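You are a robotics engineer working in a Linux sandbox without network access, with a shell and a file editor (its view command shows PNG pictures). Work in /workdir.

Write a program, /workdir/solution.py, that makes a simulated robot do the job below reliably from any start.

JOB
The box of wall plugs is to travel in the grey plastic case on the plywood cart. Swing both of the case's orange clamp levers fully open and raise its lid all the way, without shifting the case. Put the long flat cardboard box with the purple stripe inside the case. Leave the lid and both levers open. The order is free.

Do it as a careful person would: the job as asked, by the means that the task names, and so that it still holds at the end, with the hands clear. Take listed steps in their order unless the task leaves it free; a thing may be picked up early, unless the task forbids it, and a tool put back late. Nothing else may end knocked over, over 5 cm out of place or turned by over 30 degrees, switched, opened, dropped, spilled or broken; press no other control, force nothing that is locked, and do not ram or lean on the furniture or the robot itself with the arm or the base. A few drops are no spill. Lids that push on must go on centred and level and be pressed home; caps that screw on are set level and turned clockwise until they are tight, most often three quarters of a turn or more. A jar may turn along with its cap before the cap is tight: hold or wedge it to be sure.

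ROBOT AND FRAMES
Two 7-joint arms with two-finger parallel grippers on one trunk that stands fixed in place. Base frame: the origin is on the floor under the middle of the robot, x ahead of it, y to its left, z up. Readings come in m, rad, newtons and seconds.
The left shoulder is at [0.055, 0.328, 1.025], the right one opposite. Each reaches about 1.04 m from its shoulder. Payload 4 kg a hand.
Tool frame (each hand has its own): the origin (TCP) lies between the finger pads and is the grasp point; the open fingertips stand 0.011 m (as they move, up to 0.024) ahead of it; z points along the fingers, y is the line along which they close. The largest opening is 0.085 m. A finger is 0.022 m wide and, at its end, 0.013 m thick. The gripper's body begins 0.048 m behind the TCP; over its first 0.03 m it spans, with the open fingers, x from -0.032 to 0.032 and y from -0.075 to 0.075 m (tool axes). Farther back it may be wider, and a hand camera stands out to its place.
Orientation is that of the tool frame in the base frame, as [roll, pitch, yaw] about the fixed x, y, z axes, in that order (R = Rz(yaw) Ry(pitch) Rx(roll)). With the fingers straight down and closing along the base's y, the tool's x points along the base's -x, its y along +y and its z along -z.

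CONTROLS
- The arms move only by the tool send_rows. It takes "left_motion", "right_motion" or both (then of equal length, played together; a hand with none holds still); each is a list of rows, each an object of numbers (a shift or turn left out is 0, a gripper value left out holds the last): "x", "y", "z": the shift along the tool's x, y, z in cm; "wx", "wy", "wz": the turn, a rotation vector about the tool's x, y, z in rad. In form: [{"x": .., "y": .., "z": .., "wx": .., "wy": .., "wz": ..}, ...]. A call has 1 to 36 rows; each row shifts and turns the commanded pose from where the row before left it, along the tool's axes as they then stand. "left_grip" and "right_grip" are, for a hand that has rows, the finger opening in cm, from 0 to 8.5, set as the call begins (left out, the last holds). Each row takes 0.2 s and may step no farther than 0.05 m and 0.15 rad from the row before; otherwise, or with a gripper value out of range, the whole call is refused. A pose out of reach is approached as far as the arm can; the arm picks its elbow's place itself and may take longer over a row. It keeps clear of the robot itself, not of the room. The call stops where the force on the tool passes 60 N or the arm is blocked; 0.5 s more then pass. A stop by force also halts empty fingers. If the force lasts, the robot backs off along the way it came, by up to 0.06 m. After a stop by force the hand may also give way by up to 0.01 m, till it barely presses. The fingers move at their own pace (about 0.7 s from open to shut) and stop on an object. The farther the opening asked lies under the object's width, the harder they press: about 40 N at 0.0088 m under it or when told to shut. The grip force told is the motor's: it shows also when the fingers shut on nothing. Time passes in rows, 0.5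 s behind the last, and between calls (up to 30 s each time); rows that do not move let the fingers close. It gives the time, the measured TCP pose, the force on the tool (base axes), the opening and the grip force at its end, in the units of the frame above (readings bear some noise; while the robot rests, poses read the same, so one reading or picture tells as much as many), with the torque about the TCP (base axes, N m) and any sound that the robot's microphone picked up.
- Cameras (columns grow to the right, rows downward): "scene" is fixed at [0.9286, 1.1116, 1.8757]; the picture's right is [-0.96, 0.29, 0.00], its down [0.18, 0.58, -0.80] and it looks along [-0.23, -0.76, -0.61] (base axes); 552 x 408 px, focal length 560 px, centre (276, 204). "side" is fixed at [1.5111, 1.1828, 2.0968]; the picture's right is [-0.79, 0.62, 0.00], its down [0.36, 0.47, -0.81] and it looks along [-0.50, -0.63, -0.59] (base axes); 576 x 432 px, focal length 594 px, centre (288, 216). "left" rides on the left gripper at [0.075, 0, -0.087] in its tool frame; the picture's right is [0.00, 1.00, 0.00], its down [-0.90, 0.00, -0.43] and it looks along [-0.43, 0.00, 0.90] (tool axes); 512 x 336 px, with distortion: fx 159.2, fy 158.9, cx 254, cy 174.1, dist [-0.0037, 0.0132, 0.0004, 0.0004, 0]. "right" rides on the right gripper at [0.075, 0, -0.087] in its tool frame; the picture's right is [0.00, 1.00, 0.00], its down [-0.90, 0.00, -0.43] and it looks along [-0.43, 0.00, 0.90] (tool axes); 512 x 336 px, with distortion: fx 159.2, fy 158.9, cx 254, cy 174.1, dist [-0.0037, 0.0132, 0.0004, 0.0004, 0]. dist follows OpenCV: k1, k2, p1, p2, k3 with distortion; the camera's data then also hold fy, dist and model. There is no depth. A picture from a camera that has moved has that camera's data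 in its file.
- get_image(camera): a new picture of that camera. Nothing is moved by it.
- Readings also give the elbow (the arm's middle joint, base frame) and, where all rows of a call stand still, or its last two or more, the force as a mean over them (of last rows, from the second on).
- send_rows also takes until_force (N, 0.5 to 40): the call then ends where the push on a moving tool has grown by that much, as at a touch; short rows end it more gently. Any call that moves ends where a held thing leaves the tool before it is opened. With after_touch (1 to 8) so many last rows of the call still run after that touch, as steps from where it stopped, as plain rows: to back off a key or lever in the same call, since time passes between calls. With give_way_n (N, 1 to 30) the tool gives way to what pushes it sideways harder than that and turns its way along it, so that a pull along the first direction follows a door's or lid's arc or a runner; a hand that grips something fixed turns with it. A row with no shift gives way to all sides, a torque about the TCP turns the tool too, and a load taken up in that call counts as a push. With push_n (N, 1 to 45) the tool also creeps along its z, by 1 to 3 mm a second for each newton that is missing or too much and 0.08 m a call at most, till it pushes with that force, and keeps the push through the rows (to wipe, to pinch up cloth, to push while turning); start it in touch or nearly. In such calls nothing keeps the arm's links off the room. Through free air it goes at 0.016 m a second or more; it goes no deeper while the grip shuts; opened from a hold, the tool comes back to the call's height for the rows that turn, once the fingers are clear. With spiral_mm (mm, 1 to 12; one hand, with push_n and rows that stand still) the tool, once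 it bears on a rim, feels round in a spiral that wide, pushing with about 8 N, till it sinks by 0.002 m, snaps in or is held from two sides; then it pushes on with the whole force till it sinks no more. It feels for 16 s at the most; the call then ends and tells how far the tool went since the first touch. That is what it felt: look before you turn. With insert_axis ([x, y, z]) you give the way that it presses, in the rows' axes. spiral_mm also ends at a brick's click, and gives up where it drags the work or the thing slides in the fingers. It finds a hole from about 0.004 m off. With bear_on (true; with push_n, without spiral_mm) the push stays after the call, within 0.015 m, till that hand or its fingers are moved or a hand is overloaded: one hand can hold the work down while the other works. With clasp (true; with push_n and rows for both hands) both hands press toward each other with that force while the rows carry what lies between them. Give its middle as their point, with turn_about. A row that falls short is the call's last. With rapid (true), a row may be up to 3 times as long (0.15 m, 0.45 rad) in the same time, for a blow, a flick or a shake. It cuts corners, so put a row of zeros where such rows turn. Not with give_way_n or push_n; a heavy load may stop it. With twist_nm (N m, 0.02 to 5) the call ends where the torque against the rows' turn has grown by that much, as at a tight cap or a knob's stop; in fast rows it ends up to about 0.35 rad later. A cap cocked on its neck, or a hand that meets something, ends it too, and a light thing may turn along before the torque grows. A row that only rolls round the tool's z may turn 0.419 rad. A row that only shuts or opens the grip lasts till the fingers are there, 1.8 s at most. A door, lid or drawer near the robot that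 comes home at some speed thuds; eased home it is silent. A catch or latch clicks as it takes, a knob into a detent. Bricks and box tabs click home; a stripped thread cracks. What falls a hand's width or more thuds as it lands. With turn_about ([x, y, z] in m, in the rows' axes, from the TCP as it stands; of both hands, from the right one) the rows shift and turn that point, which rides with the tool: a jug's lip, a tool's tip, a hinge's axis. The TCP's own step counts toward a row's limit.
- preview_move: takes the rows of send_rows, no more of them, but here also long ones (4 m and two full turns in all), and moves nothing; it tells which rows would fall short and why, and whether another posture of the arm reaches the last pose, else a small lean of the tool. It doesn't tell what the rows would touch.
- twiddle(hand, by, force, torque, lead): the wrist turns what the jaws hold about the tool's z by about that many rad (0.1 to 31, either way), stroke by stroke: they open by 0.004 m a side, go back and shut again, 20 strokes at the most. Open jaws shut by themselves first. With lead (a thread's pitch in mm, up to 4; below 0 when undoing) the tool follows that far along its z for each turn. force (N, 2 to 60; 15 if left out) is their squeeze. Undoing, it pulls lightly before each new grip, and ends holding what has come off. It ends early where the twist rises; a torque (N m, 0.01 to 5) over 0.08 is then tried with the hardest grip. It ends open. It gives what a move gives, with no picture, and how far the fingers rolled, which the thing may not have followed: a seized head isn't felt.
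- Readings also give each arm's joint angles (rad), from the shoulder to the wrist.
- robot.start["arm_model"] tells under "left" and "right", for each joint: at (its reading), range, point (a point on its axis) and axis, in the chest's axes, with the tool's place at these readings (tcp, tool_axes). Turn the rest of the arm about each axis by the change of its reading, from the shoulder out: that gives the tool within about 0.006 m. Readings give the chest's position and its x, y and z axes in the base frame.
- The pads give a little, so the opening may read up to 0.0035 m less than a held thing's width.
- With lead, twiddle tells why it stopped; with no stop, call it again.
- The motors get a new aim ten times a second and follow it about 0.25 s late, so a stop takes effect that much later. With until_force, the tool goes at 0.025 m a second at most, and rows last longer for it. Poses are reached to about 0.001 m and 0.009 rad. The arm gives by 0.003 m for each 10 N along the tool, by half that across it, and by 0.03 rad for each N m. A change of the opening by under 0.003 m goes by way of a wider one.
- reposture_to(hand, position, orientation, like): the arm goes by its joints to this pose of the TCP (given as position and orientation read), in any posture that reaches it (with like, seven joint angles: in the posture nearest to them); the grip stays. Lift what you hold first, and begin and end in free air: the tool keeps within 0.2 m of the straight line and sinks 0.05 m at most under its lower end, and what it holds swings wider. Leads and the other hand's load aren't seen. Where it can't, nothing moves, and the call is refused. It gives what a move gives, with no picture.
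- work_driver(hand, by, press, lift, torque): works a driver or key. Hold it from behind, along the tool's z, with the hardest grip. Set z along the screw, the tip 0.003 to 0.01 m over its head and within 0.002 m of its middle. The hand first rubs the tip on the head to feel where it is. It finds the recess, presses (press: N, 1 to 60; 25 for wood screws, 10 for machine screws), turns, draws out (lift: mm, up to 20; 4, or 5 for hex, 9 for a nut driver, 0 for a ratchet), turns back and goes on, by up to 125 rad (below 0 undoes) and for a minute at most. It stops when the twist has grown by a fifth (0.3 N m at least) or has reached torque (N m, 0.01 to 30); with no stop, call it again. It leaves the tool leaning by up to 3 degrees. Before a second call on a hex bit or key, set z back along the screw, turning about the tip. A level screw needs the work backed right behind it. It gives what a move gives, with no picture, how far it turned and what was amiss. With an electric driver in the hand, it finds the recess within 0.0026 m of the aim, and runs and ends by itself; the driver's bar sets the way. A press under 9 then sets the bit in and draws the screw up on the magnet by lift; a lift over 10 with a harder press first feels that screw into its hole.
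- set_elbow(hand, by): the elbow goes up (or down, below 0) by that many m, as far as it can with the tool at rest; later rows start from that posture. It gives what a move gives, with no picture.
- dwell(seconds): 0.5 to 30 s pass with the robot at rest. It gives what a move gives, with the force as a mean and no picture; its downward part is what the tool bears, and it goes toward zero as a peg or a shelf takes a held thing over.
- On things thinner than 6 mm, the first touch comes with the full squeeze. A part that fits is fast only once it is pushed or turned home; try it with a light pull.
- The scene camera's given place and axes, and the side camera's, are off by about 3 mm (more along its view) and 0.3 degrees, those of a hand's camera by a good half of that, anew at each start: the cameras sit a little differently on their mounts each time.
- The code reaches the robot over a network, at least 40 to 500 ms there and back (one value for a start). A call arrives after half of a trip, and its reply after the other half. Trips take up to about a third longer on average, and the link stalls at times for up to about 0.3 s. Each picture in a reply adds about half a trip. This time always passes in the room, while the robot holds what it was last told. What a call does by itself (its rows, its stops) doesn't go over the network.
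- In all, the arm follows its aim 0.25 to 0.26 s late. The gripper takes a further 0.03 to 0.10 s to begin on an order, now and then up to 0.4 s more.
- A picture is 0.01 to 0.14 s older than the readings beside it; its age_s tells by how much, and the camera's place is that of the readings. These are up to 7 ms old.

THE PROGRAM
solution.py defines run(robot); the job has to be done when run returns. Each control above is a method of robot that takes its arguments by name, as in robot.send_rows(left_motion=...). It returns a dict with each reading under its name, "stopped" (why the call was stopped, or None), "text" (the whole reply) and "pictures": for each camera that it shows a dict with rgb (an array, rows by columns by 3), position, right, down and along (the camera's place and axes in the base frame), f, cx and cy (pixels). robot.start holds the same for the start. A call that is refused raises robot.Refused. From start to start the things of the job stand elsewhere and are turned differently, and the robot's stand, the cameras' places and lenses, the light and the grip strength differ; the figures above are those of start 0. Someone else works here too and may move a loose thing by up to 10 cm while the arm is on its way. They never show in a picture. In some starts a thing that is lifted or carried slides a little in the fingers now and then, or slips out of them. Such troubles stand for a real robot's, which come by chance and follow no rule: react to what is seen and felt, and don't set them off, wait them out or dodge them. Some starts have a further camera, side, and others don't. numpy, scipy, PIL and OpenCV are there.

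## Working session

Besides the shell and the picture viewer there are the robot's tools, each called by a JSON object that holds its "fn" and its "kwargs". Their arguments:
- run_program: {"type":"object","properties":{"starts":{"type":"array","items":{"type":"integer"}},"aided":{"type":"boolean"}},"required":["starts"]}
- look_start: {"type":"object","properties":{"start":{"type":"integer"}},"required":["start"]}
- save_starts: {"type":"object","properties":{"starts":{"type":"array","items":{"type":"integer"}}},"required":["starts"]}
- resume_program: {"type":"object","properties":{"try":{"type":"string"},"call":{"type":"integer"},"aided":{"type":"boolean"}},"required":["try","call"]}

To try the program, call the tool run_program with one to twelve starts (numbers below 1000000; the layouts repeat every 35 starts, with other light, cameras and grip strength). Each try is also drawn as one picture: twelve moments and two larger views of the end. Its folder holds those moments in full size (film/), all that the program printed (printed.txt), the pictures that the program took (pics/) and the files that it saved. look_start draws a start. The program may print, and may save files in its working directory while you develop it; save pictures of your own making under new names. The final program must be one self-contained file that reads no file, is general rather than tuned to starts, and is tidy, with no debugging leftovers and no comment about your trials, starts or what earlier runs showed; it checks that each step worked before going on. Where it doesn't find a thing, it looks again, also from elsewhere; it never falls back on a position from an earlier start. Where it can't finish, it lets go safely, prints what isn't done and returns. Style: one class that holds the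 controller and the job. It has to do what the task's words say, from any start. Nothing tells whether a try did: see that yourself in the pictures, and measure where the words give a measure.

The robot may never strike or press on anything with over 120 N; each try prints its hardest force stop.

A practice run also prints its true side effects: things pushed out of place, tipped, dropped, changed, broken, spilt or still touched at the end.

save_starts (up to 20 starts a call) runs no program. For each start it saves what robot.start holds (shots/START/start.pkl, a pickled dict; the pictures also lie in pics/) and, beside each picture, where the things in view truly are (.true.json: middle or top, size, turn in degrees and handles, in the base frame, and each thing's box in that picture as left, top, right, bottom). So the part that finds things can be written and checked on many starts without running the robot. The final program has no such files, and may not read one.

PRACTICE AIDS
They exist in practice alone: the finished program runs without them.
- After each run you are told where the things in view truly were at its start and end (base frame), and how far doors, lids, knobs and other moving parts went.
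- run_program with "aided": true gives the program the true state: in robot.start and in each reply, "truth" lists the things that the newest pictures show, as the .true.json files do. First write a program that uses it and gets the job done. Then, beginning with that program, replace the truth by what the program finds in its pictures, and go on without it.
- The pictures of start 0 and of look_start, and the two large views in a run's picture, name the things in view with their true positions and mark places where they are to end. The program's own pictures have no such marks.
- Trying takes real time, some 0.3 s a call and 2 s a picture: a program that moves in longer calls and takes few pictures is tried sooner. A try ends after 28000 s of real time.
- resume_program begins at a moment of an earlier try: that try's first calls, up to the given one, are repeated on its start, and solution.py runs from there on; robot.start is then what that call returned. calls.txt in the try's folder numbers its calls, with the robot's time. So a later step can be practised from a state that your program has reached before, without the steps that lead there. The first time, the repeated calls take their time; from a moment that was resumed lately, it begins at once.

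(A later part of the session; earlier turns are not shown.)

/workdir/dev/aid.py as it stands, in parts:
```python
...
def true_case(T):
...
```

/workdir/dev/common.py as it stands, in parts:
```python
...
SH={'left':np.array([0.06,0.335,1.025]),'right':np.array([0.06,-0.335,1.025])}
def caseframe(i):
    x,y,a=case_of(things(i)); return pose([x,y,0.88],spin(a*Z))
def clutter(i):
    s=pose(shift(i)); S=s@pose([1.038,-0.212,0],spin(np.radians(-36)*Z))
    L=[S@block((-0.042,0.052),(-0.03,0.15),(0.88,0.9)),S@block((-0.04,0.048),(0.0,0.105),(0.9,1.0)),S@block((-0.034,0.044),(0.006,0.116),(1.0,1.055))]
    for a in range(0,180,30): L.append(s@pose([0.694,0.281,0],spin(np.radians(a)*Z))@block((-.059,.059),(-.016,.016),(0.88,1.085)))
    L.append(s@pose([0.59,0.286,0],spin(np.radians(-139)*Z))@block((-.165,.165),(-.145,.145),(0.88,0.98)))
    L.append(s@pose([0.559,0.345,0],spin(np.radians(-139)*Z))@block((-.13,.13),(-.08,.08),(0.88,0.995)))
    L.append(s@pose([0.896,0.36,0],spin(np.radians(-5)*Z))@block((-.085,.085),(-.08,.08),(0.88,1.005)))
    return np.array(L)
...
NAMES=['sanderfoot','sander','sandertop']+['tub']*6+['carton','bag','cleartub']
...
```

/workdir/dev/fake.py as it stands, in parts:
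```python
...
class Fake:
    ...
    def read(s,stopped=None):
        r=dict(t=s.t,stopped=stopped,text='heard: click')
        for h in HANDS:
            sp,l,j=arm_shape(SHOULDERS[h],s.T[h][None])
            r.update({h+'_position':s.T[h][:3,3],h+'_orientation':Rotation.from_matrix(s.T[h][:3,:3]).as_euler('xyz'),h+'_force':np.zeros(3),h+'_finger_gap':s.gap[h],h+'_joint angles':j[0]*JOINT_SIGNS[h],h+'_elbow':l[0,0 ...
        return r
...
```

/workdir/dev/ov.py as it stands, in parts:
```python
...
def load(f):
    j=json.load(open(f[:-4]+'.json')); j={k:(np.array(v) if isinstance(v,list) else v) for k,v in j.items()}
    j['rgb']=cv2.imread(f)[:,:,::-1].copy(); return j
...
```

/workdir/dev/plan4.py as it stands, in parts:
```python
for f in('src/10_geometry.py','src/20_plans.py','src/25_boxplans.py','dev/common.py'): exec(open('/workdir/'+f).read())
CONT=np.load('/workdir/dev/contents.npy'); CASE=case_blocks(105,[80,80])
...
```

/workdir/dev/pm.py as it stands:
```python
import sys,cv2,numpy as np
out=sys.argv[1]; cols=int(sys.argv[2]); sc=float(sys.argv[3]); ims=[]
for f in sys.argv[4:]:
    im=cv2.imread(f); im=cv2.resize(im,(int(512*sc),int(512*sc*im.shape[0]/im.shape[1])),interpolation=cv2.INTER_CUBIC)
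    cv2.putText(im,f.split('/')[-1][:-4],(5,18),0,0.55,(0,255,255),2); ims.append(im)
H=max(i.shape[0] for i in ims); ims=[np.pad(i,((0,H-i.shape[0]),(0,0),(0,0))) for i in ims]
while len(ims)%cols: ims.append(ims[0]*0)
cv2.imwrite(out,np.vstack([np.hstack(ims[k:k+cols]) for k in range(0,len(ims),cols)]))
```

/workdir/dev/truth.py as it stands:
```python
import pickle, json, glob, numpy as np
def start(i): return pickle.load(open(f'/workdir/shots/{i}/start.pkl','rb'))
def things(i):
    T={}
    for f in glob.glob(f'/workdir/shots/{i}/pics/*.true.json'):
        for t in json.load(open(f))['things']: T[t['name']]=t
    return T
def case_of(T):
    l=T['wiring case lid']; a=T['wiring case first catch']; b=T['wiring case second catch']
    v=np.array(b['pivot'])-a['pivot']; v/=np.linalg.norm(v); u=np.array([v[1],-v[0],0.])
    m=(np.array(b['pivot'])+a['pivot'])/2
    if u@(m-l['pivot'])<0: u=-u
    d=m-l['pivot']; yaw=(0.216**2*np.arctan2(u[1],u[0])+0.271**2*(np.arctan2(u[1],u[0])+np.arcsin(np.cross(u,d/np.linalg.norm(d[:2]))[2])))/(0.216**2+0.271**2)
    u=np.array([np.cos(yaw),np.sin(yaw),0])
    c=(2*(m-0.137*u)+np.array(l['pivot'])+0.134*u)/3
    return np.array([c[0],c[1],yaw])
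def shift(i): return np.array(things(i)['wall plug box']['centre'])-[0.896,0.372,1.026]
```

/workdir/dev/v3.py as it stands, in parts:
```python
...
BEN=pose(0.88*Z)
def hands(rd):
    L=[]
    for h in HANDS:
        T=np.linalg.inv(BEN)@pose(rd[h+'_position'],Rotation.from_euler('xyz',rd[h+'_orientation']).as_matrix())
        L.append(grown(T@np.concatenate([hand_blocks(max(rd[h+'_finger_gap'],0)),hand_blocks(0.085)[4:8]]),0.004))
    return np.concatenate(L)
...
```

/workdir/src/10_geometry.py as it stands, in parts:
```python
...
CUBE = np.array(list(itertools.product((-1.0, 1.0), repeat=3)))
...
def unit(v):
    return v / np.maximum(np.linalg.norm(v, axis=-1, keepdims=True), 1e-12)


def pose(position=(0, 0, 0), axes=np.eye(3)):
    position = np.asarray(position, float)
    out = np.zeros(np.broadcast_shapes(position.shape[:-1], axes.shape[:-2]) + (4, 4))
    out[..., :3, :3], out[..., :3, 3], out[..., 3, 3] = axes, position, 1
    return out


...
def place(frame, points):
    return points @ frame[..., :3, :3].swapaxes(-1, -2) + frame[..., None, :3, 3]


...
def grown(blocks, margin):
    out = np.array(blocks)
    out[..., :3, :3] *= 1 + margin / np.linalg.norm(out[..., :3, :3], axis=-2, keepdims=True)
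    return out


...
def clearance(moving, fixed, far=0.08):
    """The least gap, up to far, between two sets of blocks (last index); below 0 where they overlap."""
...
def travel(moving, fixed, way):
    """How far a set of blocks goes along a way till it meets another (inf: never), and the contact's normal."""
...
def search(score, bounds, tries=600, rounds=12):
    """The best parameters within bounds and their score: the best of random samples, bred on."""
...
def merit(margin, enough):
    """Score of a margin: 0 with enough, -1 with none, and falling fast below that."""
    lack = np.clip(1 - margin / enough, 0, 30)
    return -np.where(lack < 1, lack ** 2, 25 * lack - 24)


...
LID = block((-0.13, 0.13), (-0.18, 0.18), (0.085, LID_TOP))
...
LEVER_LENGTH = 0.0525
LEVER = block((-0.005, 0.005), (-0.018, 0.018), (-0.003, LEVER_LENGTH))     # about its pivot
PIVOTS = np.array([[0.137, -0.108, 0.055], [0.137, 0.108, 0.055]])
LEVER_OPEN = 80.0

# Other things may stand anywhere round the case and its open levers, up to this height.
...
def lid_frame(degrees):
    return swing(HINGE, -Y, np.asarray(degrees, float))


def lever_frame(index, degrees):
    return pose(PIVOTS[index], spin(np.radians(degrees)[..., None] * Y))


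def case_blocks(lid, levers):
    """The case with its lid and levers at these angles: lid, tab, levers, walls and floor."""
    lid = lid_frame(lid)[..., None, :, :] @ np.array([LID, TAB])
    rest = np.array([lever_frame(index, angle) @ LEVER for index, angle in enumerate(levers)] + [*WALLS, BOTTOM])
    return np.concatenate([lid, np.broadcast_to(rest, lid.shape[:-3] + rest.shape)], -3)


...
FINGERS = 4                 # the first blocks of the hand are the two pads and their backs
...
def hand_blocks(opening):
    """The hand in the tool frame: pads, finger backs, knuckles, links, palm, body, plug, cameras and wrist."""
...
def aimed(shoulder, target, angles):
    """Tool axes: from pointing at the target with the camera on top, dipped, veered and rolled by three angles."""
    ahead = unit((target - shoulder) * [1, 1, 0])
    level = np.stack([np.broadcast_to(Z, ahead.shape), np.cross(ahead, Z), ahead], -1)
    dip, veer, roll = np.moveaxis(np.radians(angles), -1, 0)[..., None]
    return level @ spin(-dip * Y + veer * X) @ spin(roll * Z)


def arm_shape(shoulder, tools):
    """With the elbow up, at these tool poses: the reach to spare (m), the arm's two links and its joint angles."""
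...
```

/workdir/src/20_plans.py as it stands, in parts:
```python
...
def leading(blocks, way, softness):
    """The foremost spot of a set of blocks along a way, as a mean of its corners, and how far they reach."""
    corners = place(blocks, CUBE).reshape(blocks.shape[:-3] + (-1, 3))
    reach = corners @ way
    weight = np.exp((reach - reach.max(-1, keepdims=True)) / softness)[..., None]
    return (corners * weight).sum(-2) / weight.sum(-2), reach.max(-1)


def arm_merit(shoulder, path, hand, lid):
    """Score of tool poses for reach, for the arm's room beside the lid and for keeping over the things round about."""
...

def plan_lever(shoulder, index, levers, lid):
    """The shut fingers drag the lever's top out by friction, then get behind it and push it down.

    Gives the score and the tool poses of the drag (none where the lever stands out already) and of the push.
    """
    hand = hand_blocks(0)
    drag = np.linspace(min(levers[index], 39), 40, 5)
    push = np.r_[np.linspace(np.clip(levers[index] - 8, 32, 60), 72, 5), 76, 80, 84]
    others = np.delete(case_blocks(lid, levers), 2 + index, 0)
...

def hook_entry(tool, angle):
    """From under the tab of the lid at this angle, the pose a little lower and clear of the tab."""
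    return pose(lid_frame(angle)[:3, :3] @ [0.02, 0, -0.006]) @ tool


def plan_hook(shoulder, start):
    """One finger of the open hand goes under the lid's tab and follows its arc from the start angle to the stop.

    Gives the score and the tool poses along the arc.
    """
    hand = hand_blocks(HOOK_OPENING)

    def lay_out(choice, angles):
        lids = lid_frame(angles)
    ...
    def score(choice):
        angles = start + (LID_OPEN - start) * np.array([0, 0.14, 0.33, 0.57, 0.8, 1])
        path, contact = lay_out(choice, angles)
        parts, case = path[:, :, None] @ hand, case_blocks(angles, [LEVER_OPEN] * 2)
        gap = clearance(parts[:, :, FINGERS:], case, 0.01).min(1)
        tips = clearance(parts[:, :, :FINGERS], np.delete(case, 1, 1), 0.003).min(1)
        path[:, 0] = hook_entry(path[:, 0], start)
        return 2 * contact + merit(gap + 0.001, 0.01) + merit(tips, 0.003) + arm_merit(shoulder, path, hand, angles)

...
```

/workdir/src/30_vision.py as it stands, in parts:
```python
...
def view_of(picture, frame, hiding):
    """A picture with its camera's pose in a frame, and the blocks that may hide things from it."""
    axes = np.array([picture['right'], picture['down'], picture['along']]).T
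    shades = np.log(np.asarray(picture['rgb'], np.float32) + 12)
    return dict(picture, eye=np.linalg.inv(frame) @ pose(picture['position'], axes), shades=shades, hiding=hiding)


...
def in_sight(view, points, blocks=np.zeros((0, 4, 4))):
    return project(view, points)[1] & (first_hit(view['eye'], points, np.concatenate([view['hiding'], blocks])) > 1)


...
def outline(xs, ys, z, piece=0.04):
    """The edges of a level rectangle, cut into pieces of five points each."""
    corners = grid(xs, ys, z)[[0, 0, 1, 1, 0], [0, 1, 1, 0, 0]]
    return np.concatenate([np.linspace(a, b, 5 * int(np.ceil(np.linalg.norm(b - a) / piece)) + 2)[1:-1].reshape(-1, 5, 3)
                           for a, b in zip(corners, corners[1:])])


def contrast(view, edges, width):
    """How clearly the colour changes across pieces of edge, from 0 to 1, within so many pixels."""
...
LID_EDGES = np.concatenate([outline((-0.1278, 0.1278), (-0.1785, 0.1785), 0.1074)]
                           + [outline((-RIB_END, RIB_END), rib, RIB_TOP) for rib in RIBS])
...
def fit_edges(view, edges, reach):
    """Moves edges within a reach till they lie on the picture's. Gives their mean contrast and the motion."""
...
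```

```bash
cd /workdir && cp -r src src_old1 && python - <<'E'
s=open('src/20_plans.py').read()
a=s.index('def plan_lever'); b=s.index('def hook_entry')
new='''LEVER_GRIPS = [(25, 88), (-50, 50), (-110, 110), (-0.006, 0.006)]


def lever_merit(shoulder, path, index, angles, levers, lid):
    """Score of poses of the shut hand at a lever, which stands at these angles, for room and reach."""
    hand = hand_blocks(0)
    parts = path[:, :, None] @ hand
    others = np.delete(case_blocks(lid, levers), 2 + index, 0)
    own = (lever_frame(index, angles) @ LEVER)[:, None]
    gap = np.minimum(clearance(parts[:, :, FINGERS:], others, 0.012), clearance(parts[:, :, FINGERS:], own, 0.012))
    return (merit(gap.min(1) + 0.002, 0.012) + arm_merit(shoulder, path[:, [0, -1]], hand, lid)
            + merit(clearance(parts[:, angles > 20, :FINGERS], others, 0.006).min(1), 0.006))


def plan_drag(shoulder, index, levers, lid):
    """The shut fingers bear on the lever's top and drag it out by friction. Gives the score and the tool poses."""
    angles = np.linspace(levers[index], LEVER_DRAGGED, 5)
    frames = lever_frame(index, angles)
    top = frames @ pose(LEVER_LENGTH * Z)

    def lay_out(choice):
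        axes = aimed(shoulder, PIVOTS[index], choice[:, :3])
        tips = pose(axes=axes)[:, None] @ hand_blocks(0)[:FINGERS]
        lowest, depth = leading(tips, -Z, 0.0015)
        first = (top[0, :3, 3] + choice[:, 3:] * Y - lowest) * [1, 1, 0] + (top[0, 2, 3] + depth[:, None]) * Z
        free, _ = travel(pose(first + 0.05 * X)[:, None] @ tips, (pose(0.002 * X) @ LID)[None], -X)
        first[:, 0] += np.maximum(0.05 - free, 0)
        held = place(top, np.clip(first + lowest - top[0, :3, 3], -0.005, 0.005) * X).swapaxes(0, 1)
        over = first[:, None] + held - held[:, :1] + 0.02 * Z
        fall, face = travel(pose(over)[:, :, None] @ tips[:, None], (frames @ LEVER)[:, None], -Z)
        return pose(over - np.minimum(fall, 0.05)[..., None] * Z, axes[:, None]), np.abs(face[:, 0, 2])

    def score(choice):
        path, square = lay_out(choice)
        return merit(square - 0.9, 0.1) + lever_merit(shoulder, path[:, ::4], index, angles[::4], levers, lid)

    choice, value = search(score, LEVER_GRIPS, 400)
    return value, lay_out(choice[None])[0][0]


def plan_push(shoulder, index, levers, lid):
    """The shut fingers get behind the lever and push it down. Gives the score and the tool poses."""
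    angles = np.r_[np.linspace(np.clip(levers[index] - 8, 30, 60), 72, 5), 76, 80, 84]

    def lay_out(choice):
        axes = aimed(shoulder, PIVOTS[index], choice[:, :3])
        tips = pose(axes=axes)[:, None] @ hand_blocks(0)[:FINGERS]
        places, square = [], []
        for frame in lever_frame(index, angles):
            way = frame[:3, 0]
            spot, _ = leading(tips, unit(way - 0.6 * frame[:3, 2]), 0.0015)
            behind = place(frame, np.array([[-0.025, 0, LEVER_LENGTH - 0.0065]])) + choice[:, 3:] * Y - spot
            gap, face = travel(pose(behind)[:, None] @ tips, (frame @ LEVER)[None], way)
            places.append(behind + np.minimum(gap, 0.05)[:, None] * way)
            square.append(np.abs(face @ way))
        return pose(np.stack(places, 1), axes[:, None]), np.min(square[:6], 0)

    def score(choice):
        path, square = lay_out(choice)
        return merit(square - 0.7, 0.3) + lever_merit(shoulder, path[:, [0, 2, 5]], index, angles[[0, 2, 5]], levers, lid)

    choice, value = search(score, LEVER_GRIPS, 400)
    return value, lay_out(choice[None])[0][0]


'''
s=s[:a]+new+s[b:]
s=s.replace("def plan_hook(shoulder, start):","def plan_hook(shoulder, start, levers):").replace("case_blocks(angles, [LEVER_OPEN] * 2)","case_blocks(angles, levers)")
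open('src/20_plans.py','w').write(s)
s=open('src/10_geometry.py').read()
s=s.replace("LEVER_OPEN = 80.0\n","LEVER_DRAGGED, LEVER_OPEN = 40.0, 80.0\n")
open('src/10_geometry.py','w').write(s)
E
cat > dev/plan3.py <<'E'
for f in('src/10_geometry.py','src/20_plans.py','dev/common.py'): exec(open('/workdir/'+f).read())
def one(i):
    C=caseframe(i); S={h:place(np.linalg.inv(C),SH[h][None])[0] for h in SH}; t=time.time()
    out='%2d %4d'%(i,round(np.degrees(np.arctan2(C[1,0],C[0,0]))))
    for k in(0,1):
        out+=' ||'
        for name,plan,lev,lid in(('drag',plan_drag,0,0),('push',plan_push,38,0),('late',plan_push,38,105)):
            L=[80,80]; L[k]=lev
            P={h:plan(S[h],k,L,lid) for h in S}; h=max(P,key=lambda h:P[h][0]); v,p=P[h]
            p=p[:6]; sp,l,_=arm_shape(S[h],p); B=C@np.concatenate([p[:,None]@hand_blocks(0),l],1)
            g=clearance(B[:,:,None,None],clutter(i)[:,None]).min()
            out+=' %s %s %5.1f sp%3d r%2d'%(name[0],h[0],v,1000*sp.min(),1000*g)
    return out
if __name__=='__main__':
    from multiprocessing import Pool
    for r in Pool().map(one,[int(a) for a in sys.argv[1:]] or range(35)): print(r)
E
export OMP_NUM_THREADS=1 OPENBLAS_NUM_THREADS=1; time timeout 500 python dev/plan3.py | sort -k2,2n
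```

```text
 7 -144 || d l  -0.1 sp 39 r79 p r  -0.8 sp131 r80 l l  -0.3 sp 36 r79 || d r  -0.1 sp 38 r80 p r  -0.8 sp 31 r80 l r  -0.5 sp 33 r80
14 -139 || d l  -0.0 sp 46 r79 p l  -0.3 sp 52 r79 l l  -0.2 sp 40 r79 || d r  -0.0 sp 39 r80 p r  -0.5 sp 39 r80 l r  -0.2 sp 38 r80
 4 -138 || d l  -0.0 sp 43 r79 p l  -0.3 sp 52 r79 l l  -0.2 sp 50 r79 || d r  -0.1 sp 39 r80 p r  -0.7 sp 41 r80 l l  -0.3 sp 38 r79
21 -136 || d r  -0.1 sp 38 r80 p r  -0.7 sp 99 r80 l r  -0.5 sp 60 r80 || d r  -0.2 sp 38 r80 p r  -0.9 sp 31 r80 l r  -0.8 sp 36 r80
31 -136 || d r  -0.1 sp 40 r80 p r  -0.7 sp 63 r80 l r  -0.5 sp 33 r80 || d r  -0.4 sp 38 r80 p r  -1.3 sp 35 r80 l r  -1.0 sp 34 r80
 3 -135 || d l  -0.1 sp 42 r79 p l  -0.3 sp 39 r79 l l  -0.2 sp 41 r79 || d r  -0.1 sp 39 r80 p r  -0.5 sp 41 r80 l r  -0.2 sp 38 r80
15 -135 || d l  -0.0 sp 44 r79 p l  -0.3 sp 40 r79 l l  -0.2 sp 39 r79 || d r  -0.1 sp 39 r80 p r  -0.7 sp 34 r80 l l  -0.3 sp 38 r79
19 -135 || d l  -0.1 sp 40 r79 p l  -0.4 sp 31 r79 l l  -0.2 sp 42 r79 || d r  -0.1 sp 37 r80 p r  -0.5 sp 37 r80 l r  -0.2 sp 37 r80
29 -135 || d r  -0.0 sp 58 r80 p r  -0.7 sp143 r80 l l  -0.4 sp 30 r79 || d r  -0.1 sp 39 r80 p r  -0.5 sp 37 r80 l r  -0.2 sp 37 r80
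23 -134 || d r  -0.1 sp 39 r80 p r  -0.7 sp 56 r80 l r  -0.5 sp 35 r80 || d r  -0.5 sp 34 r80 p r  -1.4 sp 33 r80 l r  -0.9 sp 30 r80
18 -133 || d r  -0.0 sp 55 r80 p r  -0.8 sp130 r80 l r  -0.2 sp 41 r80 || d r  -0.1 sp 38 r80 p r  -0.6 sp 33 r80 l r  -0.4 sp 34 r80
 1 -125 || d r  -0.0 sp 71 r80 p l  -0.3 sp 42 r79 l l  -0.2 sp 97 r79 || d r  -0.0 sp 38 r80 p r  -0.5 sp 44 r80 l r  -0.2 sp 39 r80
13  -51 || d r  -0.0 sp100 r80 p r  -0.2 sp 67 r80 l r  -0.2 sp123 r80 || d r  -0.0 sp 39 r29 p r  -0.2 sp 35 r25 l r  -0.1 sp 39 r24
26  -50 || d r  -0.0 sp 52 r80 p r  -0.2 sp 40 r80 l r  -0.2 sp 78 r80 || d r  -0.0 sp 48 r23 p r  -1.2 sp  7 r11 l r  -0.1 sp 38 r15
28  -49 || d r  -0.0 sp 52 r80 p r  -0.2 sp 40 r80 l r  -0.2 sp 79 r80 || d r  -0.0 sp 46 r11 p r  -1.2 sp  8 r 5 l r  -0.1 sp 39 r 3
17  -47 || d r  -0.0 sp 67 r80 p r  -0.2 sp 53 r80 l r  -0.2 sp105 r80 || d r  -0.0 sp 70 r40 p r  -0.4 sp 24 r33 l r  -0.1 sp 61 r32
12  -45 || d r  -0.0 sp 85 r80 p r  -0.2 sp 58 r80 l r  -0.2 sp116 r80 || d r  -0.0 sp 41 r41 p r  -0.3 sp 31 r31 l r  -0.1 sp 51 r32
25  -44 || d r  -0.0 sp 45 r80 p r  -0.2 sp 42 r80 l r  -0.2 sp 64 r80 || d r  -0.0 sp 36 r10 p r  -1.7 sp  3 r-2 l r  -0.1 sp 37 r 0
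22  -43 || d r  -0.0 sp 40 r80 p r  -0.2 sp 38 r80 l r  -0.2 sp 41 r80 || d r  -0.3 sp 26 r21 p r -11.6 sp -8 r 7 l r  -1.0 sp 14 r16
 2  -41 || d r  -0.0 sp 56 r80 p r  -0.2 sp 47 r80 l r  -0.2 sp 92 r80 || d r  -0.0 sp 60 r44 p r  -0.7 sp 16 r35 l r  -0.1 sp 63 r36
 8  -41 || d r  -0.0 sp 50 r80 p r  -0.2 sp100 r80 l r  -0.2 sp101 r80 || d r  -0.0 sp 61 r31 p r  -0.6 sp 18 r22 l r  -0.1 sp 61 r24
32   38 || d r  -0.2 sp 32 r45 p r  -2.8 sp  0 r42 l l -16.8 sp-15 r46 || d r  -0.0 sp 43 r80 p r  -0.3 sp 29 r80 l l  -0.6 sp 28 r79
27   41 || d r  -0.0 sp 38 r15 p r  -1.0 sp 12 r13 l r  -6.6 sp  0 r12 || d r  -0.0 sp 44 r80 p r  -0.1 sp 53 r80 l r  -0.9 sp 37 r80
 5   43 || d r  -0.0 sp 41 r74 p r  -0.3 sp 31 r80 l l  -1.7 sp  8 r79 || d r  -0.0 sp 55 r80 p r  -0.1 sp 77 r80 l l  -0.2 sp 39 r79
 9   44 || d r  -0.0 sp 40 r80 p r  -0.5 sp 26 r80 l l  -0.2 sp 38 r79 || d r  -0.0 sp 60 r79 p r  -0.1 sp 55 r71 l l  -0.2 sp 52 r66
30   47 || d r  -0.0 sp 43 r80 p r  -0.2 sp 38 r80 l l  -0.3 sp 27 r79 || d r  -0.0 sp 59 r79 p r  -0.1 sp108 r79 l l  -0.2 sp 39 r79
16   49 || d r  -0.0 sp 44 r80 p r  -0.3 sp 28 r80 l l  -2.4 sp  5 r79 || d r  -0.0 sp 47 r79 p r  -0.1 sp 87 r79 l l  -0.4 sp 27 r79
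33  128 || d r  -0.2 sp 39 r80 p r  -0.9 sp 30 r79 l r  -0.3 sp 39 r79 || d r  -0.0 sp 51 r80 p r  -0.3 sp 44 r80 l r  -0.2 sp 62 r80
24  134 || d r  -0.2 sp 39 r79 p r  -0.9 sp 29 r66 l r  -0.4 sp 38 r72 || d r  -0.0 sp 46 r80 p r  -0.4 sp 38 r80 l r  -0.2 sp 53 r80
10  135 || d r  -0.2 sp 38 r80 p r  -0.7 sp 31 r80 l r  -0.4 sp 38 r80 || d r  -0.0 sp 49 r80 p r  -0.5 sp 50 r80 l r  -0.2 sp 69 r80
 0  136 || d r  -0.2 sp 38 r60 p r  -0.9 sp 29 r47 l r  -0.4 sp 37 r54 || d r  -0.0 sp 44 r80 p r  -0.4 sp 35 r78 l r  -0.2 sp 50 r72
11  138 || d r  -0.6 sp 29 r71 p l  -1.3 sp 33 r32 l r  -1.0 sp 28 r53 || d r  -0.1 sp 36 r80 p r  -0.9 sp 37 r79 l r  -0.5 sp 33 r79
20  139 || d r  -0.2 sp 39 r78 p r  -0.6 sp 33 r68 l r  -0.2 sp 43 r70 || d r  -0.0 sp 42 r80 p r  -0.5 sp 48 r80 l r  -0.1 sp 78 r80
 6  142 || d r  -0.5 sp 30 r77 p l  -1.3 sp 33 r36 l r  -1.0 sp 28 r59 || d r  -0.1 sp 35 r80 p r  -0.9 sp 36 r80 l r  -0.5 sp 35 r80
34  142 || d r  -0.3 sp 39 r79 p r  -0.9 sp 31 r70 l r  -0.3 sp 37 r73 || d r  -0.0 sp 43 r80 p r  -0.5 sp 35 r80 l r  -0.2 sp 49 r80
real	3m39.411s
user	5m57.845s
sys	0m16.083s
```

```bash
cd /workdir && cat > dev/t6.py <<'E'
for f in('src/10_geometry.py','src/20_plans.py','dev/common.py'): exec(open('/workdir/'+f).read())
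HN=['pad','pad','back','back','knuck','knuck','link','link','palm','body','plug','cam','cam2','wrist','upper','fore']
for i in map(int,sys.argv[1:]):
    C=caseframe(i); S={h:place(np.linalg.inv(C),SH[h][None])[0] for h in SH}; k=0 if i in(27,32) else 1
    cl=np.linalg.inv(C)@clutter(i)[:3]; print(i,'sander x min',[round(place(c,CUBE)[:,0].min(),3) for c in cl],'y',np.round(np.sort(place(cl[2],CUBE)[::2,1]),3))
    for name,plan,lev,lid in(('drag',plan_drag,0,0),('push',plan_push,38,0),('late',plan_push,38,105)):
        L=[80,80]; L[k]=lev
        v,p=plan(S['right'],k,L,lid); p=p[:6]; sp,l,_=arm_shape(S['right'],p); B=C@np.concatenate([p[:,None]@hand_blocks(0),l],1)
        g=clearance(B[:,:,None,None],clutter(i)[:,None]); w=np.unravel_index(g.argmin(),g.shape)
        print('  ',name,'%.1f sp %d'%(v,1000*sp.min()),'gaps',np.round(1000*g.min((1,2))).astype(int),HN[w[1]],NAMES[w[2]],'z',np.round(p[0,:3,2],2),'x',np.round(p[0,:3,0],2),'tcp',np.round(p[-1,:3,3],3))
E
export OMP_NUM_THREADS=1 OPENBLAS_NUM_THREADS=1; python dev/t6.py 25 28 26 22 27; python dev/pm.py /tmp/m.png 2 1.4 shots/25/pics/*scene.png shots/25/pics/*side.png
```

```text
25 sander x min [np.float64(0.173), np.float64(0.182), np.float64(0.186)] y [0.108 0.119 0.217 0.228]
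   drag -0.0 sp 36 gaps [44 35 26 18 10] pad sander z [ 0.46  0.68 -0.57] x [0.62 0.22 0.76] tcp [0.163 0.093 0.12 ]
   push -1.7 sp 3 gaps [28 19 12  6  0 -2] pad sander z [ 0.46  0.58 -0.68] x [0.57 0.39 0.72] tcp [0.176 0.092 0.097]
   late -0.1 sp 37 gaps [29 20 13  7  2  0] pad sander z [ 0.46  0.68 -0.57] x [0.58 0.26 0.77] tcp [0.175 0.091 0.095]
28 sander x min [np.float64(0.153), np.float64(0.165), np.float64(0.168)] y [0.13  0.147 0.237 0.254]
   drag -0.0 sp 46 gaps [38 31 24 18 12] pad sander z [ 0.42  0.7  -0.58] x [0.68 0.17 0.71] tcp [0.164 0.094 0.12 ]
   push -1.2 sp 8 gaps [23 17 13  9  6  7] pad sander z [ 0.45  0.57 -0.69] x [0.59 0.39 0.7 ] tcp [0.177 0.093 0.097]
   late -0.1 sp 39 gaps [22 16 11  7  4  4] pad sander z [ 0.49  0.64 -0.59] x [0.61 0.23 0.76] tcp [0.174 0.096 0.096]
26 sander x min [np.float64(0.171), np.float64(0.184), np.float64(0.187)] y [0.12  0.138 0.227 0.245]
   drag -0.0 sp 48 gaps [56 47 39 31 23] pad sander z [ 0.42  0.7  -0.58] x [0.68 0.17 0.71] tcp [0.164 0.094 0.12 ]
   push -1.2 sp 7 gaps [41 32 25 19 13 12] pad sander z [ 0.45  0.57 -0.69] x [0.58 0.4  0.71] tcp [0.177 0.094 0.097]
   late -0.1 sp 38 gaps [41 33 26 20 16 15] pad sander z [ 0.52  0.61 -0.6 ] x [0.63 0.2  0.75] tcp [0.174 0.092 0.096]
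22 sander x min [np.float64(0.206), np.float64(0.213), np.float64(0.218)] y [0.024 0.034 0.134 0.143]
   drag -0.3 sp 26 gaps [55 47 38 30 21] knuck sander z [ 0.45  0.73 -0.52] x [0.3  0.42 0.85] tcp [0.166 0.091 0.12 ]
   push -11.6 sp -8 gaps [40 31 23 16 10  7] knuck sander z [ 0.28  0.73 -0.62] x [0.48 0.45 0.75] tcp [0.179 0.09  0.097]
   late -1.0 sp 14 gaps [46 38 31 24 18 16] knuck sander z [ 0.46  0.69 -0.57] x [0.54 0.29 0.79] tcp [0.175 0.09  0.096]
27 sander x min [np.float64(0.161), np.float64(0.191), np.float64(0.198)] y [-0.21  -0.186 -0.134 -0.11 ]
   drag -0.0 sp 38 gaps [45 37 29 22 16] pad sander z [ 0.61 -0.51 -0.61] x [ 0.69 -0.05  0.73] tcp [ 0.162 -0.097  0.119]
   push -1.0 sp 12 gaps [30 23 17 15 14 14] back sander z [ 0.59 -0.43 -0.69] x [ 0.66 -0.23  0.71] tcp [ 0.174 -0.095  0.096]
   late -6.6 sp 0 gaps [32 26 21 17 14 13] pad sander z [ 0.32 -0.85 -0.42] x [ 0.76  0.49 -0.43] tcp [ 0.176 -0.095  0.093]
```

View /tmp/m.png

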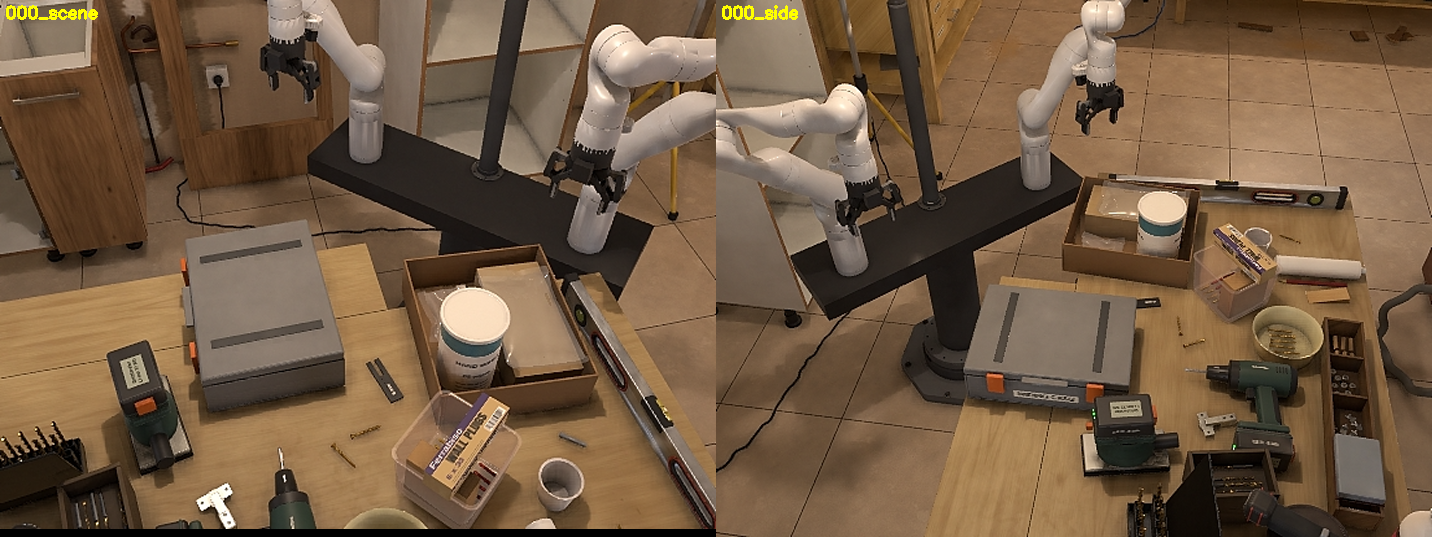

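```bash
cd /workdir && cat dev/v3.py; echo ------; cat dev/v5.py; echo -----; cat dev/v6.py; echo -----; cat dev/v7.py
```

```text
import os; os.environ['OMP_NUM_THREADS']='1'
for f in('src/10_geometry.py','src/30_vision.py','dev/common.py'): exec(open('/workdir/'+f).read())
BEN=pose(0.88*Z)
def hands(rd):
    L=[]
    for h in HANDS:
        T=np.linalg.inv(BEN)@pose(rd[h+'_position'],Rotation.from_euler('xyz',rd[h+'_orientation']).as_matrix())
        L.append(grown(T@np.concatenate([hand_blocks(max(rd[h+'_finger_gap'],0)),hand_blocks(0.085)[4:8]]),0.004))
    return np.concatenate(L)
def err(M,C):
    E=np.linalg.inv(C)@BEN@M; a=(np.degrees(np.arctan2(E[1,0],E[0,0]))+90)%180-90
    return '[%5.1f %5.1f %5.1f %5.1f]'%(*(1000*E[:3,3]),a)
def test(pic,rd,C):
    H=hands(rd); v,M=spot_case(view_of(pic,BEN,H)); q,D=fit_edges(view_of(pic,BEN@M,np.linalg.inv(M)@H),LID_EDGES,0.015)
    return '%.2f %s %.2f %s'%(v,err(M,C),q,err(M@D,C))
def one(i):
    s=start(i); t=time.time()
    return '%2d '%i+' | '.join(test(s['pictures'][c],s,caseframe(i)) for c in('scene','side') if c in s['pictures'])+' %.1fs'%(time.time()-t)
if __name__=='__main__':
    for f in sorted(glob.glob('runs/016*/p0[1-4]*.pkl')):
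        d=pickle.load(open(f,'rb')); print(f,test(d['pic'],d['readings'],d['case']))
    from multiprocessing import Pool
    cv2.setNumThreads(0)
    for r in Pool(2).imap(one,range(35)): print(r)
------
exec(open('/workdir/dev/v3.py').read().split("def err")[0]); exec(open('/workdir/src/35_boxvision.py').read())
def boxpose(b): return pose(b['centre'],spin(np.radians(b['yaw']-180)*Z))
def berr(M,C):
    E=np.linalg.inv(C)@BEN@M; a=(np.degrees(np.arctan2(E[1,0],E[0,0]))+90)%180-90
    return '[%5.1f %5.1f %5.1f %5.1f]'%(*(1000*E[:3,3]),a)
def test(pic,rd,B):
    t=time.time(); v,M,sh=spot_box(view_of(pic,BEN,hands(rd))); return '%.2f %s %s %.1fs'%(v,berr(M,B),'flat' if sh is PLUG_BOX else 'SIDE',time.time()-t)
def one(i):
    s=start(i)
    return '%2d '%i+' | '.join(test(s['pictures'][c],s,boxpose(things(i)['wall plug box'])) for c in('scene','side') if c in s['pictures'])
if __name__=='__main__':
    cv2.setNumThreads(0)
    for f in sorted(glob.glob('runs/016*/p*_left.pkl')):
        d=pickle.load(open(f,'rb')); k=int(f.split('/p')[1][:2]); B=boxpose(d['truth']['wall plug box'])
        if k in(9,10): print(f,test(d['pic'],d['readings'],B))
        if k in(11,12):
            v=view_of(d['pic'],BEN,hands(d['readings'])); g=np.linalg.inv(BEN)@B@pose([0.012,0,0.004],spin(0.15*Y)); t=time.time()
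            q,M=fit_box(v,g,PLUG_BOX,[0.03,0.003,0.015,0,2,25]); q,M=fit_box(v,M,PLUG_BOX,[0.01,0.003,0.006,0,2,8]); E=np.linalg.inv(B)@BEN@M
            print(f,'%.2f'%q,np.round(1000*E[:3,3],1),np.round(np.degrees(Rotation.from_matrix(E[:3,:3]).as_rotvec()),1),time.time()-t)
    for i in (0,1,5,6,9,12,16,19,24,33): print(one(i),flush=True)
-----
exec(open('/workdir/dev/v5.py').read().split("if __name__")[0])
ims=[]
for f in('016_start3/p11_left','016_start3/p12_left','016_start32/p12_left'):
    d=pickle.load(open(f'runs/{f}.pkl','rb')); B=np.linalg.inv(BEN)@boxpose(d['truth']['wall plug box']); v=view_of(d['pic'],BEN,hands(d['readings']))
    im=cv2.resize(d['pic']['rgb'][60:336,150:360,::-1],None,fx=2.4,fy=2.4,interpolation=cv2.INTER_CUBIC)
    def dot(P,c):
        for q in project(v,place(B,P.reshape(-1,3)))[0]: cv2.circle(im,tuple(int(a) for a in np.round(((q-[150,60]+.5)*2.4-.5))),1,c,-1)
    for P,_,w in box_faces(v,B,PLUG_BOX,0.002): dot(P,(0,255,0))
    e=outline((-.0875,.0875),(-.025,.025),0.021,0.02); dot(e,(255,0,0)); dot(e[in_sight(v,place(B,e)).all(-1)],(0,0,255))
    ims.append(im)
cv2.imwrite('view/a.png',np.hstack(ims))
-----
exec(open('/workdir/dev/v5.py').read().split("if __name__")[0])
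def e(B,M):
    E=np.linalg.inv(B)@M; return '%s %s'%(np.round(1000*E[:3,3],1),np.round(np.degrees(Rotation.from_matrix(E[:3,:3]).as_rotvec()),1))
for f in('016_start3/p11_left','016_start3/p12_left','016_start32/p12_left'):
    d=pickle.load(open(f'runs/{f}.pkl','rb')); B=np.linalg.inv(BEN)@boxpose(d['truth']['wall plug box']); v=view_of(d['pic'],BEN,hands(d['readings']))
    print(f)
    for g,r in((pose(),[1e-5]*6),(pose(),[0.005,0.003,0.005,0,2,4]),(pose(),[0.02,0.003,0.012,0,2,15]),(pose([0.012,0,0.004],spin(0.15*Y)),[0.02,0.003,0.012,0,2,15]),(pose([-0.01,0,-0.008],spin(-0.15*Y)),[0.02,0.003,0.012,0,2,15])):
        q,M=fit_box(v,B@g,PLUG_BOX,r); print('  %.2f'%q,e(B,M))
```

```bash
cd /workdir && cat > dev/show.py <<'E'
import sys,pickle,cv2,numpy as np
out=sys.argv[1]; cols=int(sys.argv[2]); sc=float(sys.argv[3]); ims=[]
for f in sys.argv[4:]:
    d=pickle.load(open(f,'rb')); im=d['pic']['rgb'][...,::-1]; im=cv2.resize(im,(int(512*sc),int(512*sc*im.shape[0]/im.shape[1])),interpolation=cv2.INTER_CUBIC)
    cv2.putText(im,'/'.join(f.split('/')[-2:])[:-4]+' '+d['who'],(5,18),0,0.5,(0,255,255),1); ims.append(im)
H=max(i.shape[0] for i in ims); ims=[np.pad(i,((0,H-i.shape[0]),(0,0),(0,0))) for i in ims]
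while len(ims)%cols: ims.append(ims[0]*0)
cv2.imwrite(out,np.vstack([np.hstack(ims[k:k+cols]) for k in range(0,len(ims),cols)]))
E
python dev/show.py /tmp/m.png 3 1.1 runs/016_start3/p0{2,6,7}*.pkl runs/016_start32/p0{3,6,7}*.pkl
```

```text
(no output)
```

View /tmp/m.png

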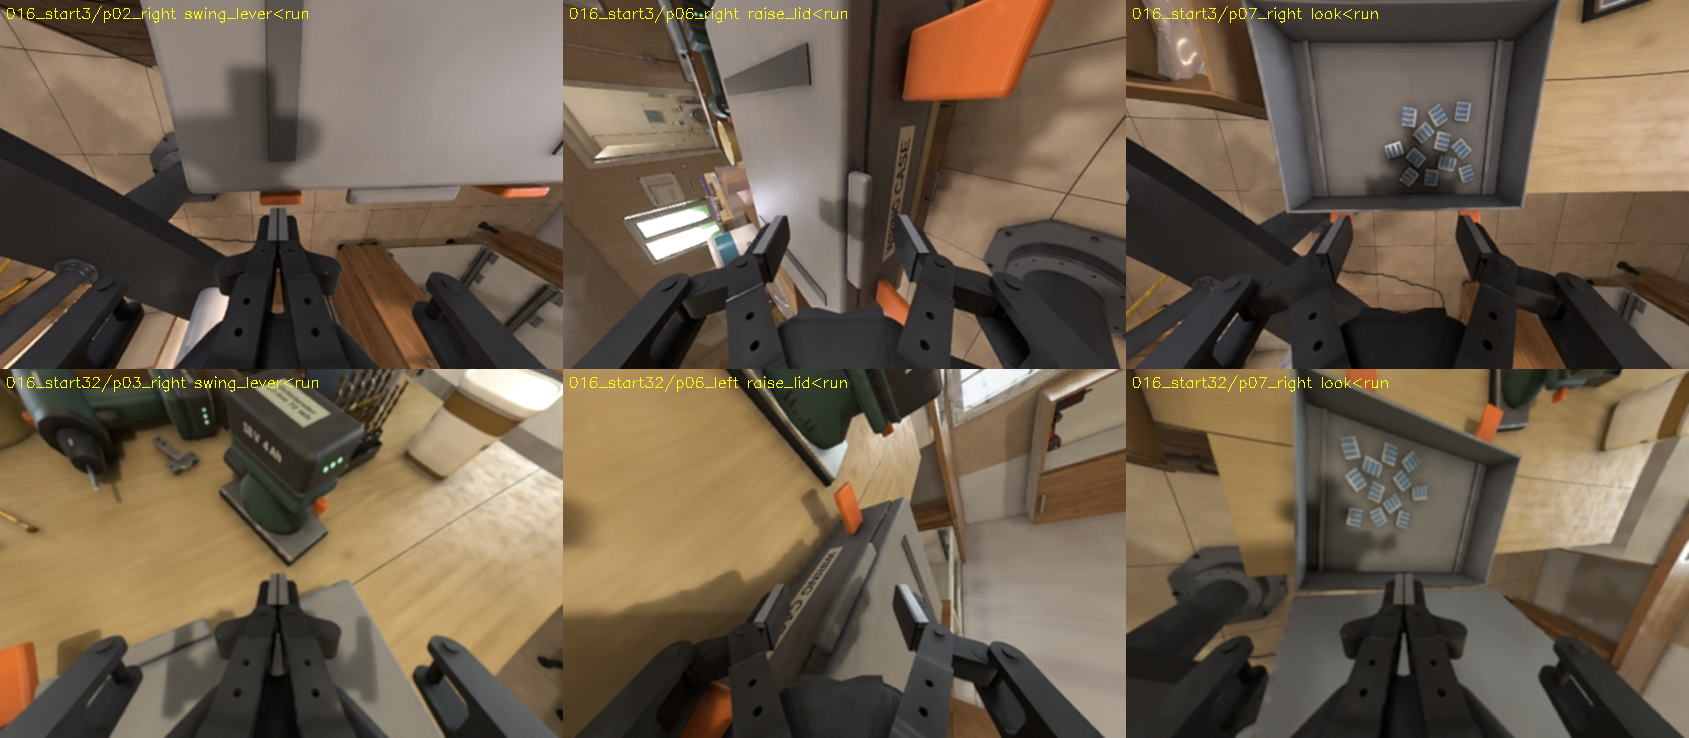

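```bash
cd /workdir && cat > dev/v8.py <<'E'
exec(open('/workdir/dev/v3.py').read().split("def err")[0])
exec(open('/workdir/dev/aid.py').read().split('class Spy')[0]); exec('def true_case'+open('/workdir/dev/aid.py').read().split('def true_case')[1])
RIM=outline((-0.13,0.13),(-0.18,0.18),0.085)
def lid_angle(view):
    angles=np.r_[0,np.arange(76,109.)]
    edges=np.concatenate([outline((-0.13,0.13),(-0.18,0.18),0.085),outline((-0.1278, 0.1278), (-0.1785, 0.1785), 0.1074)])
    edges=edges[edges[:,2,0]>-0.05]
    vals=[]
    for a in angles:
        L=lid_frame(a); e=place(L,edges); s=in_sight(view,e,np.array([grown(L@LID,-0.004)])).all(-1)
        vals.append((contrast(view,e,1.0)*s).sum()/(s.sum()+3))
    return angles,np.array(vals)
for f in sorted(glob.glob('runs/016_start3*/p0[15789]*.pkl')+glob.glob('runs/016_start3*/p13*.pkl')):
    d=pickle.load(open(f,'rb')); C=true_case(d['truth']); H=np.linalg.inv(C)@BEN@hands(d['readings']); H=np.concatenate([H,[grown(lid_frame(d['lid'])@LID,-0.004)]]) 
    out=f[5:]+' lid %d'%d['lid']
    for name,E in(('rim',RIM),('shut',LID_EDGES)):
        v,M=fit_edges(view_of(d['pic'],C,H),E,0.015); out+=' | %s %.2f %s %.1f'%(name,v,np.round(1000*M[:3,3],1),np.degrees(M[1,0]))
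        if name=='rim': R=M
    a,vals=lid_angle(view_of(d['pic'],C@R,H[:-1])); k=vals.argmax(); print(out,'| angle',a[k],'%.2f shut %.2f med %.2f'%(vals[k],vals[0],np.median(vals)))
E
python dev/v8.py;  python dev/show.py /tmp/m.png 2 1.4 runs/016_start3/p08*.pkl runs/016_start32/p08*.pkl
```

```text
016_start3/p01_right.pkl lid 0 | rim 0.00 [0. 0. 0.] 0.0 | shut 0.58 [-1.2 -1.6 -0.1] 0.2 | angle 0.0 0.45 shut 0.45 med 0.00
016_start3/p05_scene.pkl lid 0 | rim 0.00 [0. 0. 0.] 0.0 | shut 0.60 [5.  2.5 4.1] -0.3 | angle 0.0 0.54 shut 0.54 med 0.20
016_start3/p07_right.pkl lid 105 | rim 0.65 [-4.  -3.5 -4.4] 0.1 | shut 0.41 [ -6.6 -14.1  -7.6] 0.5 | angle 0.0 0.14 shut 0.14 med 0.00
016_start3/p08_scene.pkl lid 105 | rim 0.60 [ -1.    1.5 -10.2] -0.2 | shut 0.34 [  4.4   0.9 -12.6] -1.9 | angle 105.0 0.49 shut 0.43 med 0.12
016_start3/p09_left.pkl lid 105 | rim 0.00 [0. 0. 0.] 0.0 | shut 0.00 [0. 0. 0.] 0.0 | angle 0.0 0.00 shut 0.00 med 0.00
016_start3/p13_scene.pkl lid 105 | rim 0.66 [  1.    1.5 -12.6] -0.1 | shut 0.31 [ 12.   -0.1 -12.6] 0.5 | angle 0.0 0.52 shut 0.52 med 0.12
016_start32/p01_right.pkl lid 0 | rim 0.00 [0. 0. 0.] 0.0 | shut 0.49 [3.3 1.3 0.6] -0.2 | angle 0.0 0.19 shut 0.19 med 0.01
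016_start32/p05_scene.pkl lid 0 | rim 0.00 [ -6.6 -14.8   7.3] -0.2 | shut 0.64 [ 7.7 -1.5  2.3] -0.0 | angle 0.0 0.30 shut 0.30 med 0.19
016_start32/p07_right.pkl lid 105 | rim 0.57 [  1.7  -9.6 -11.2] 0.4 | shut 0.32 [ -6.2  12.4 -12.6] 1.0 | angle 0.0 0.23 shut 0.23 med 0.01
016_start32/p08_scene.pkl lid 105 | rim 0.58 [ 6.4 -5.8 -1.2] 0.8 | shut 0.42 [18.  14.2 -4.4] -0.0 | angle 108.0 0.47 shut 0.33 med 0.14
016_start32/p09_left.pkl lid 105 | rim 0.00 [0. 0. 0.] 0.0 | shut 0.00 [0. 0. 0.] 0.0 | angle 0.0 0.26 shut 0.26 med 0.00
016_start32/p13_scene.pkl lid 105 | rim 0.54 [-12.7 -12.   -5.6] 3.4 | shut 0.45 [ 5.7 15.3 -5.5] 2.7 | angle 105.0 0.40 shut 0.20 med 0.13
```

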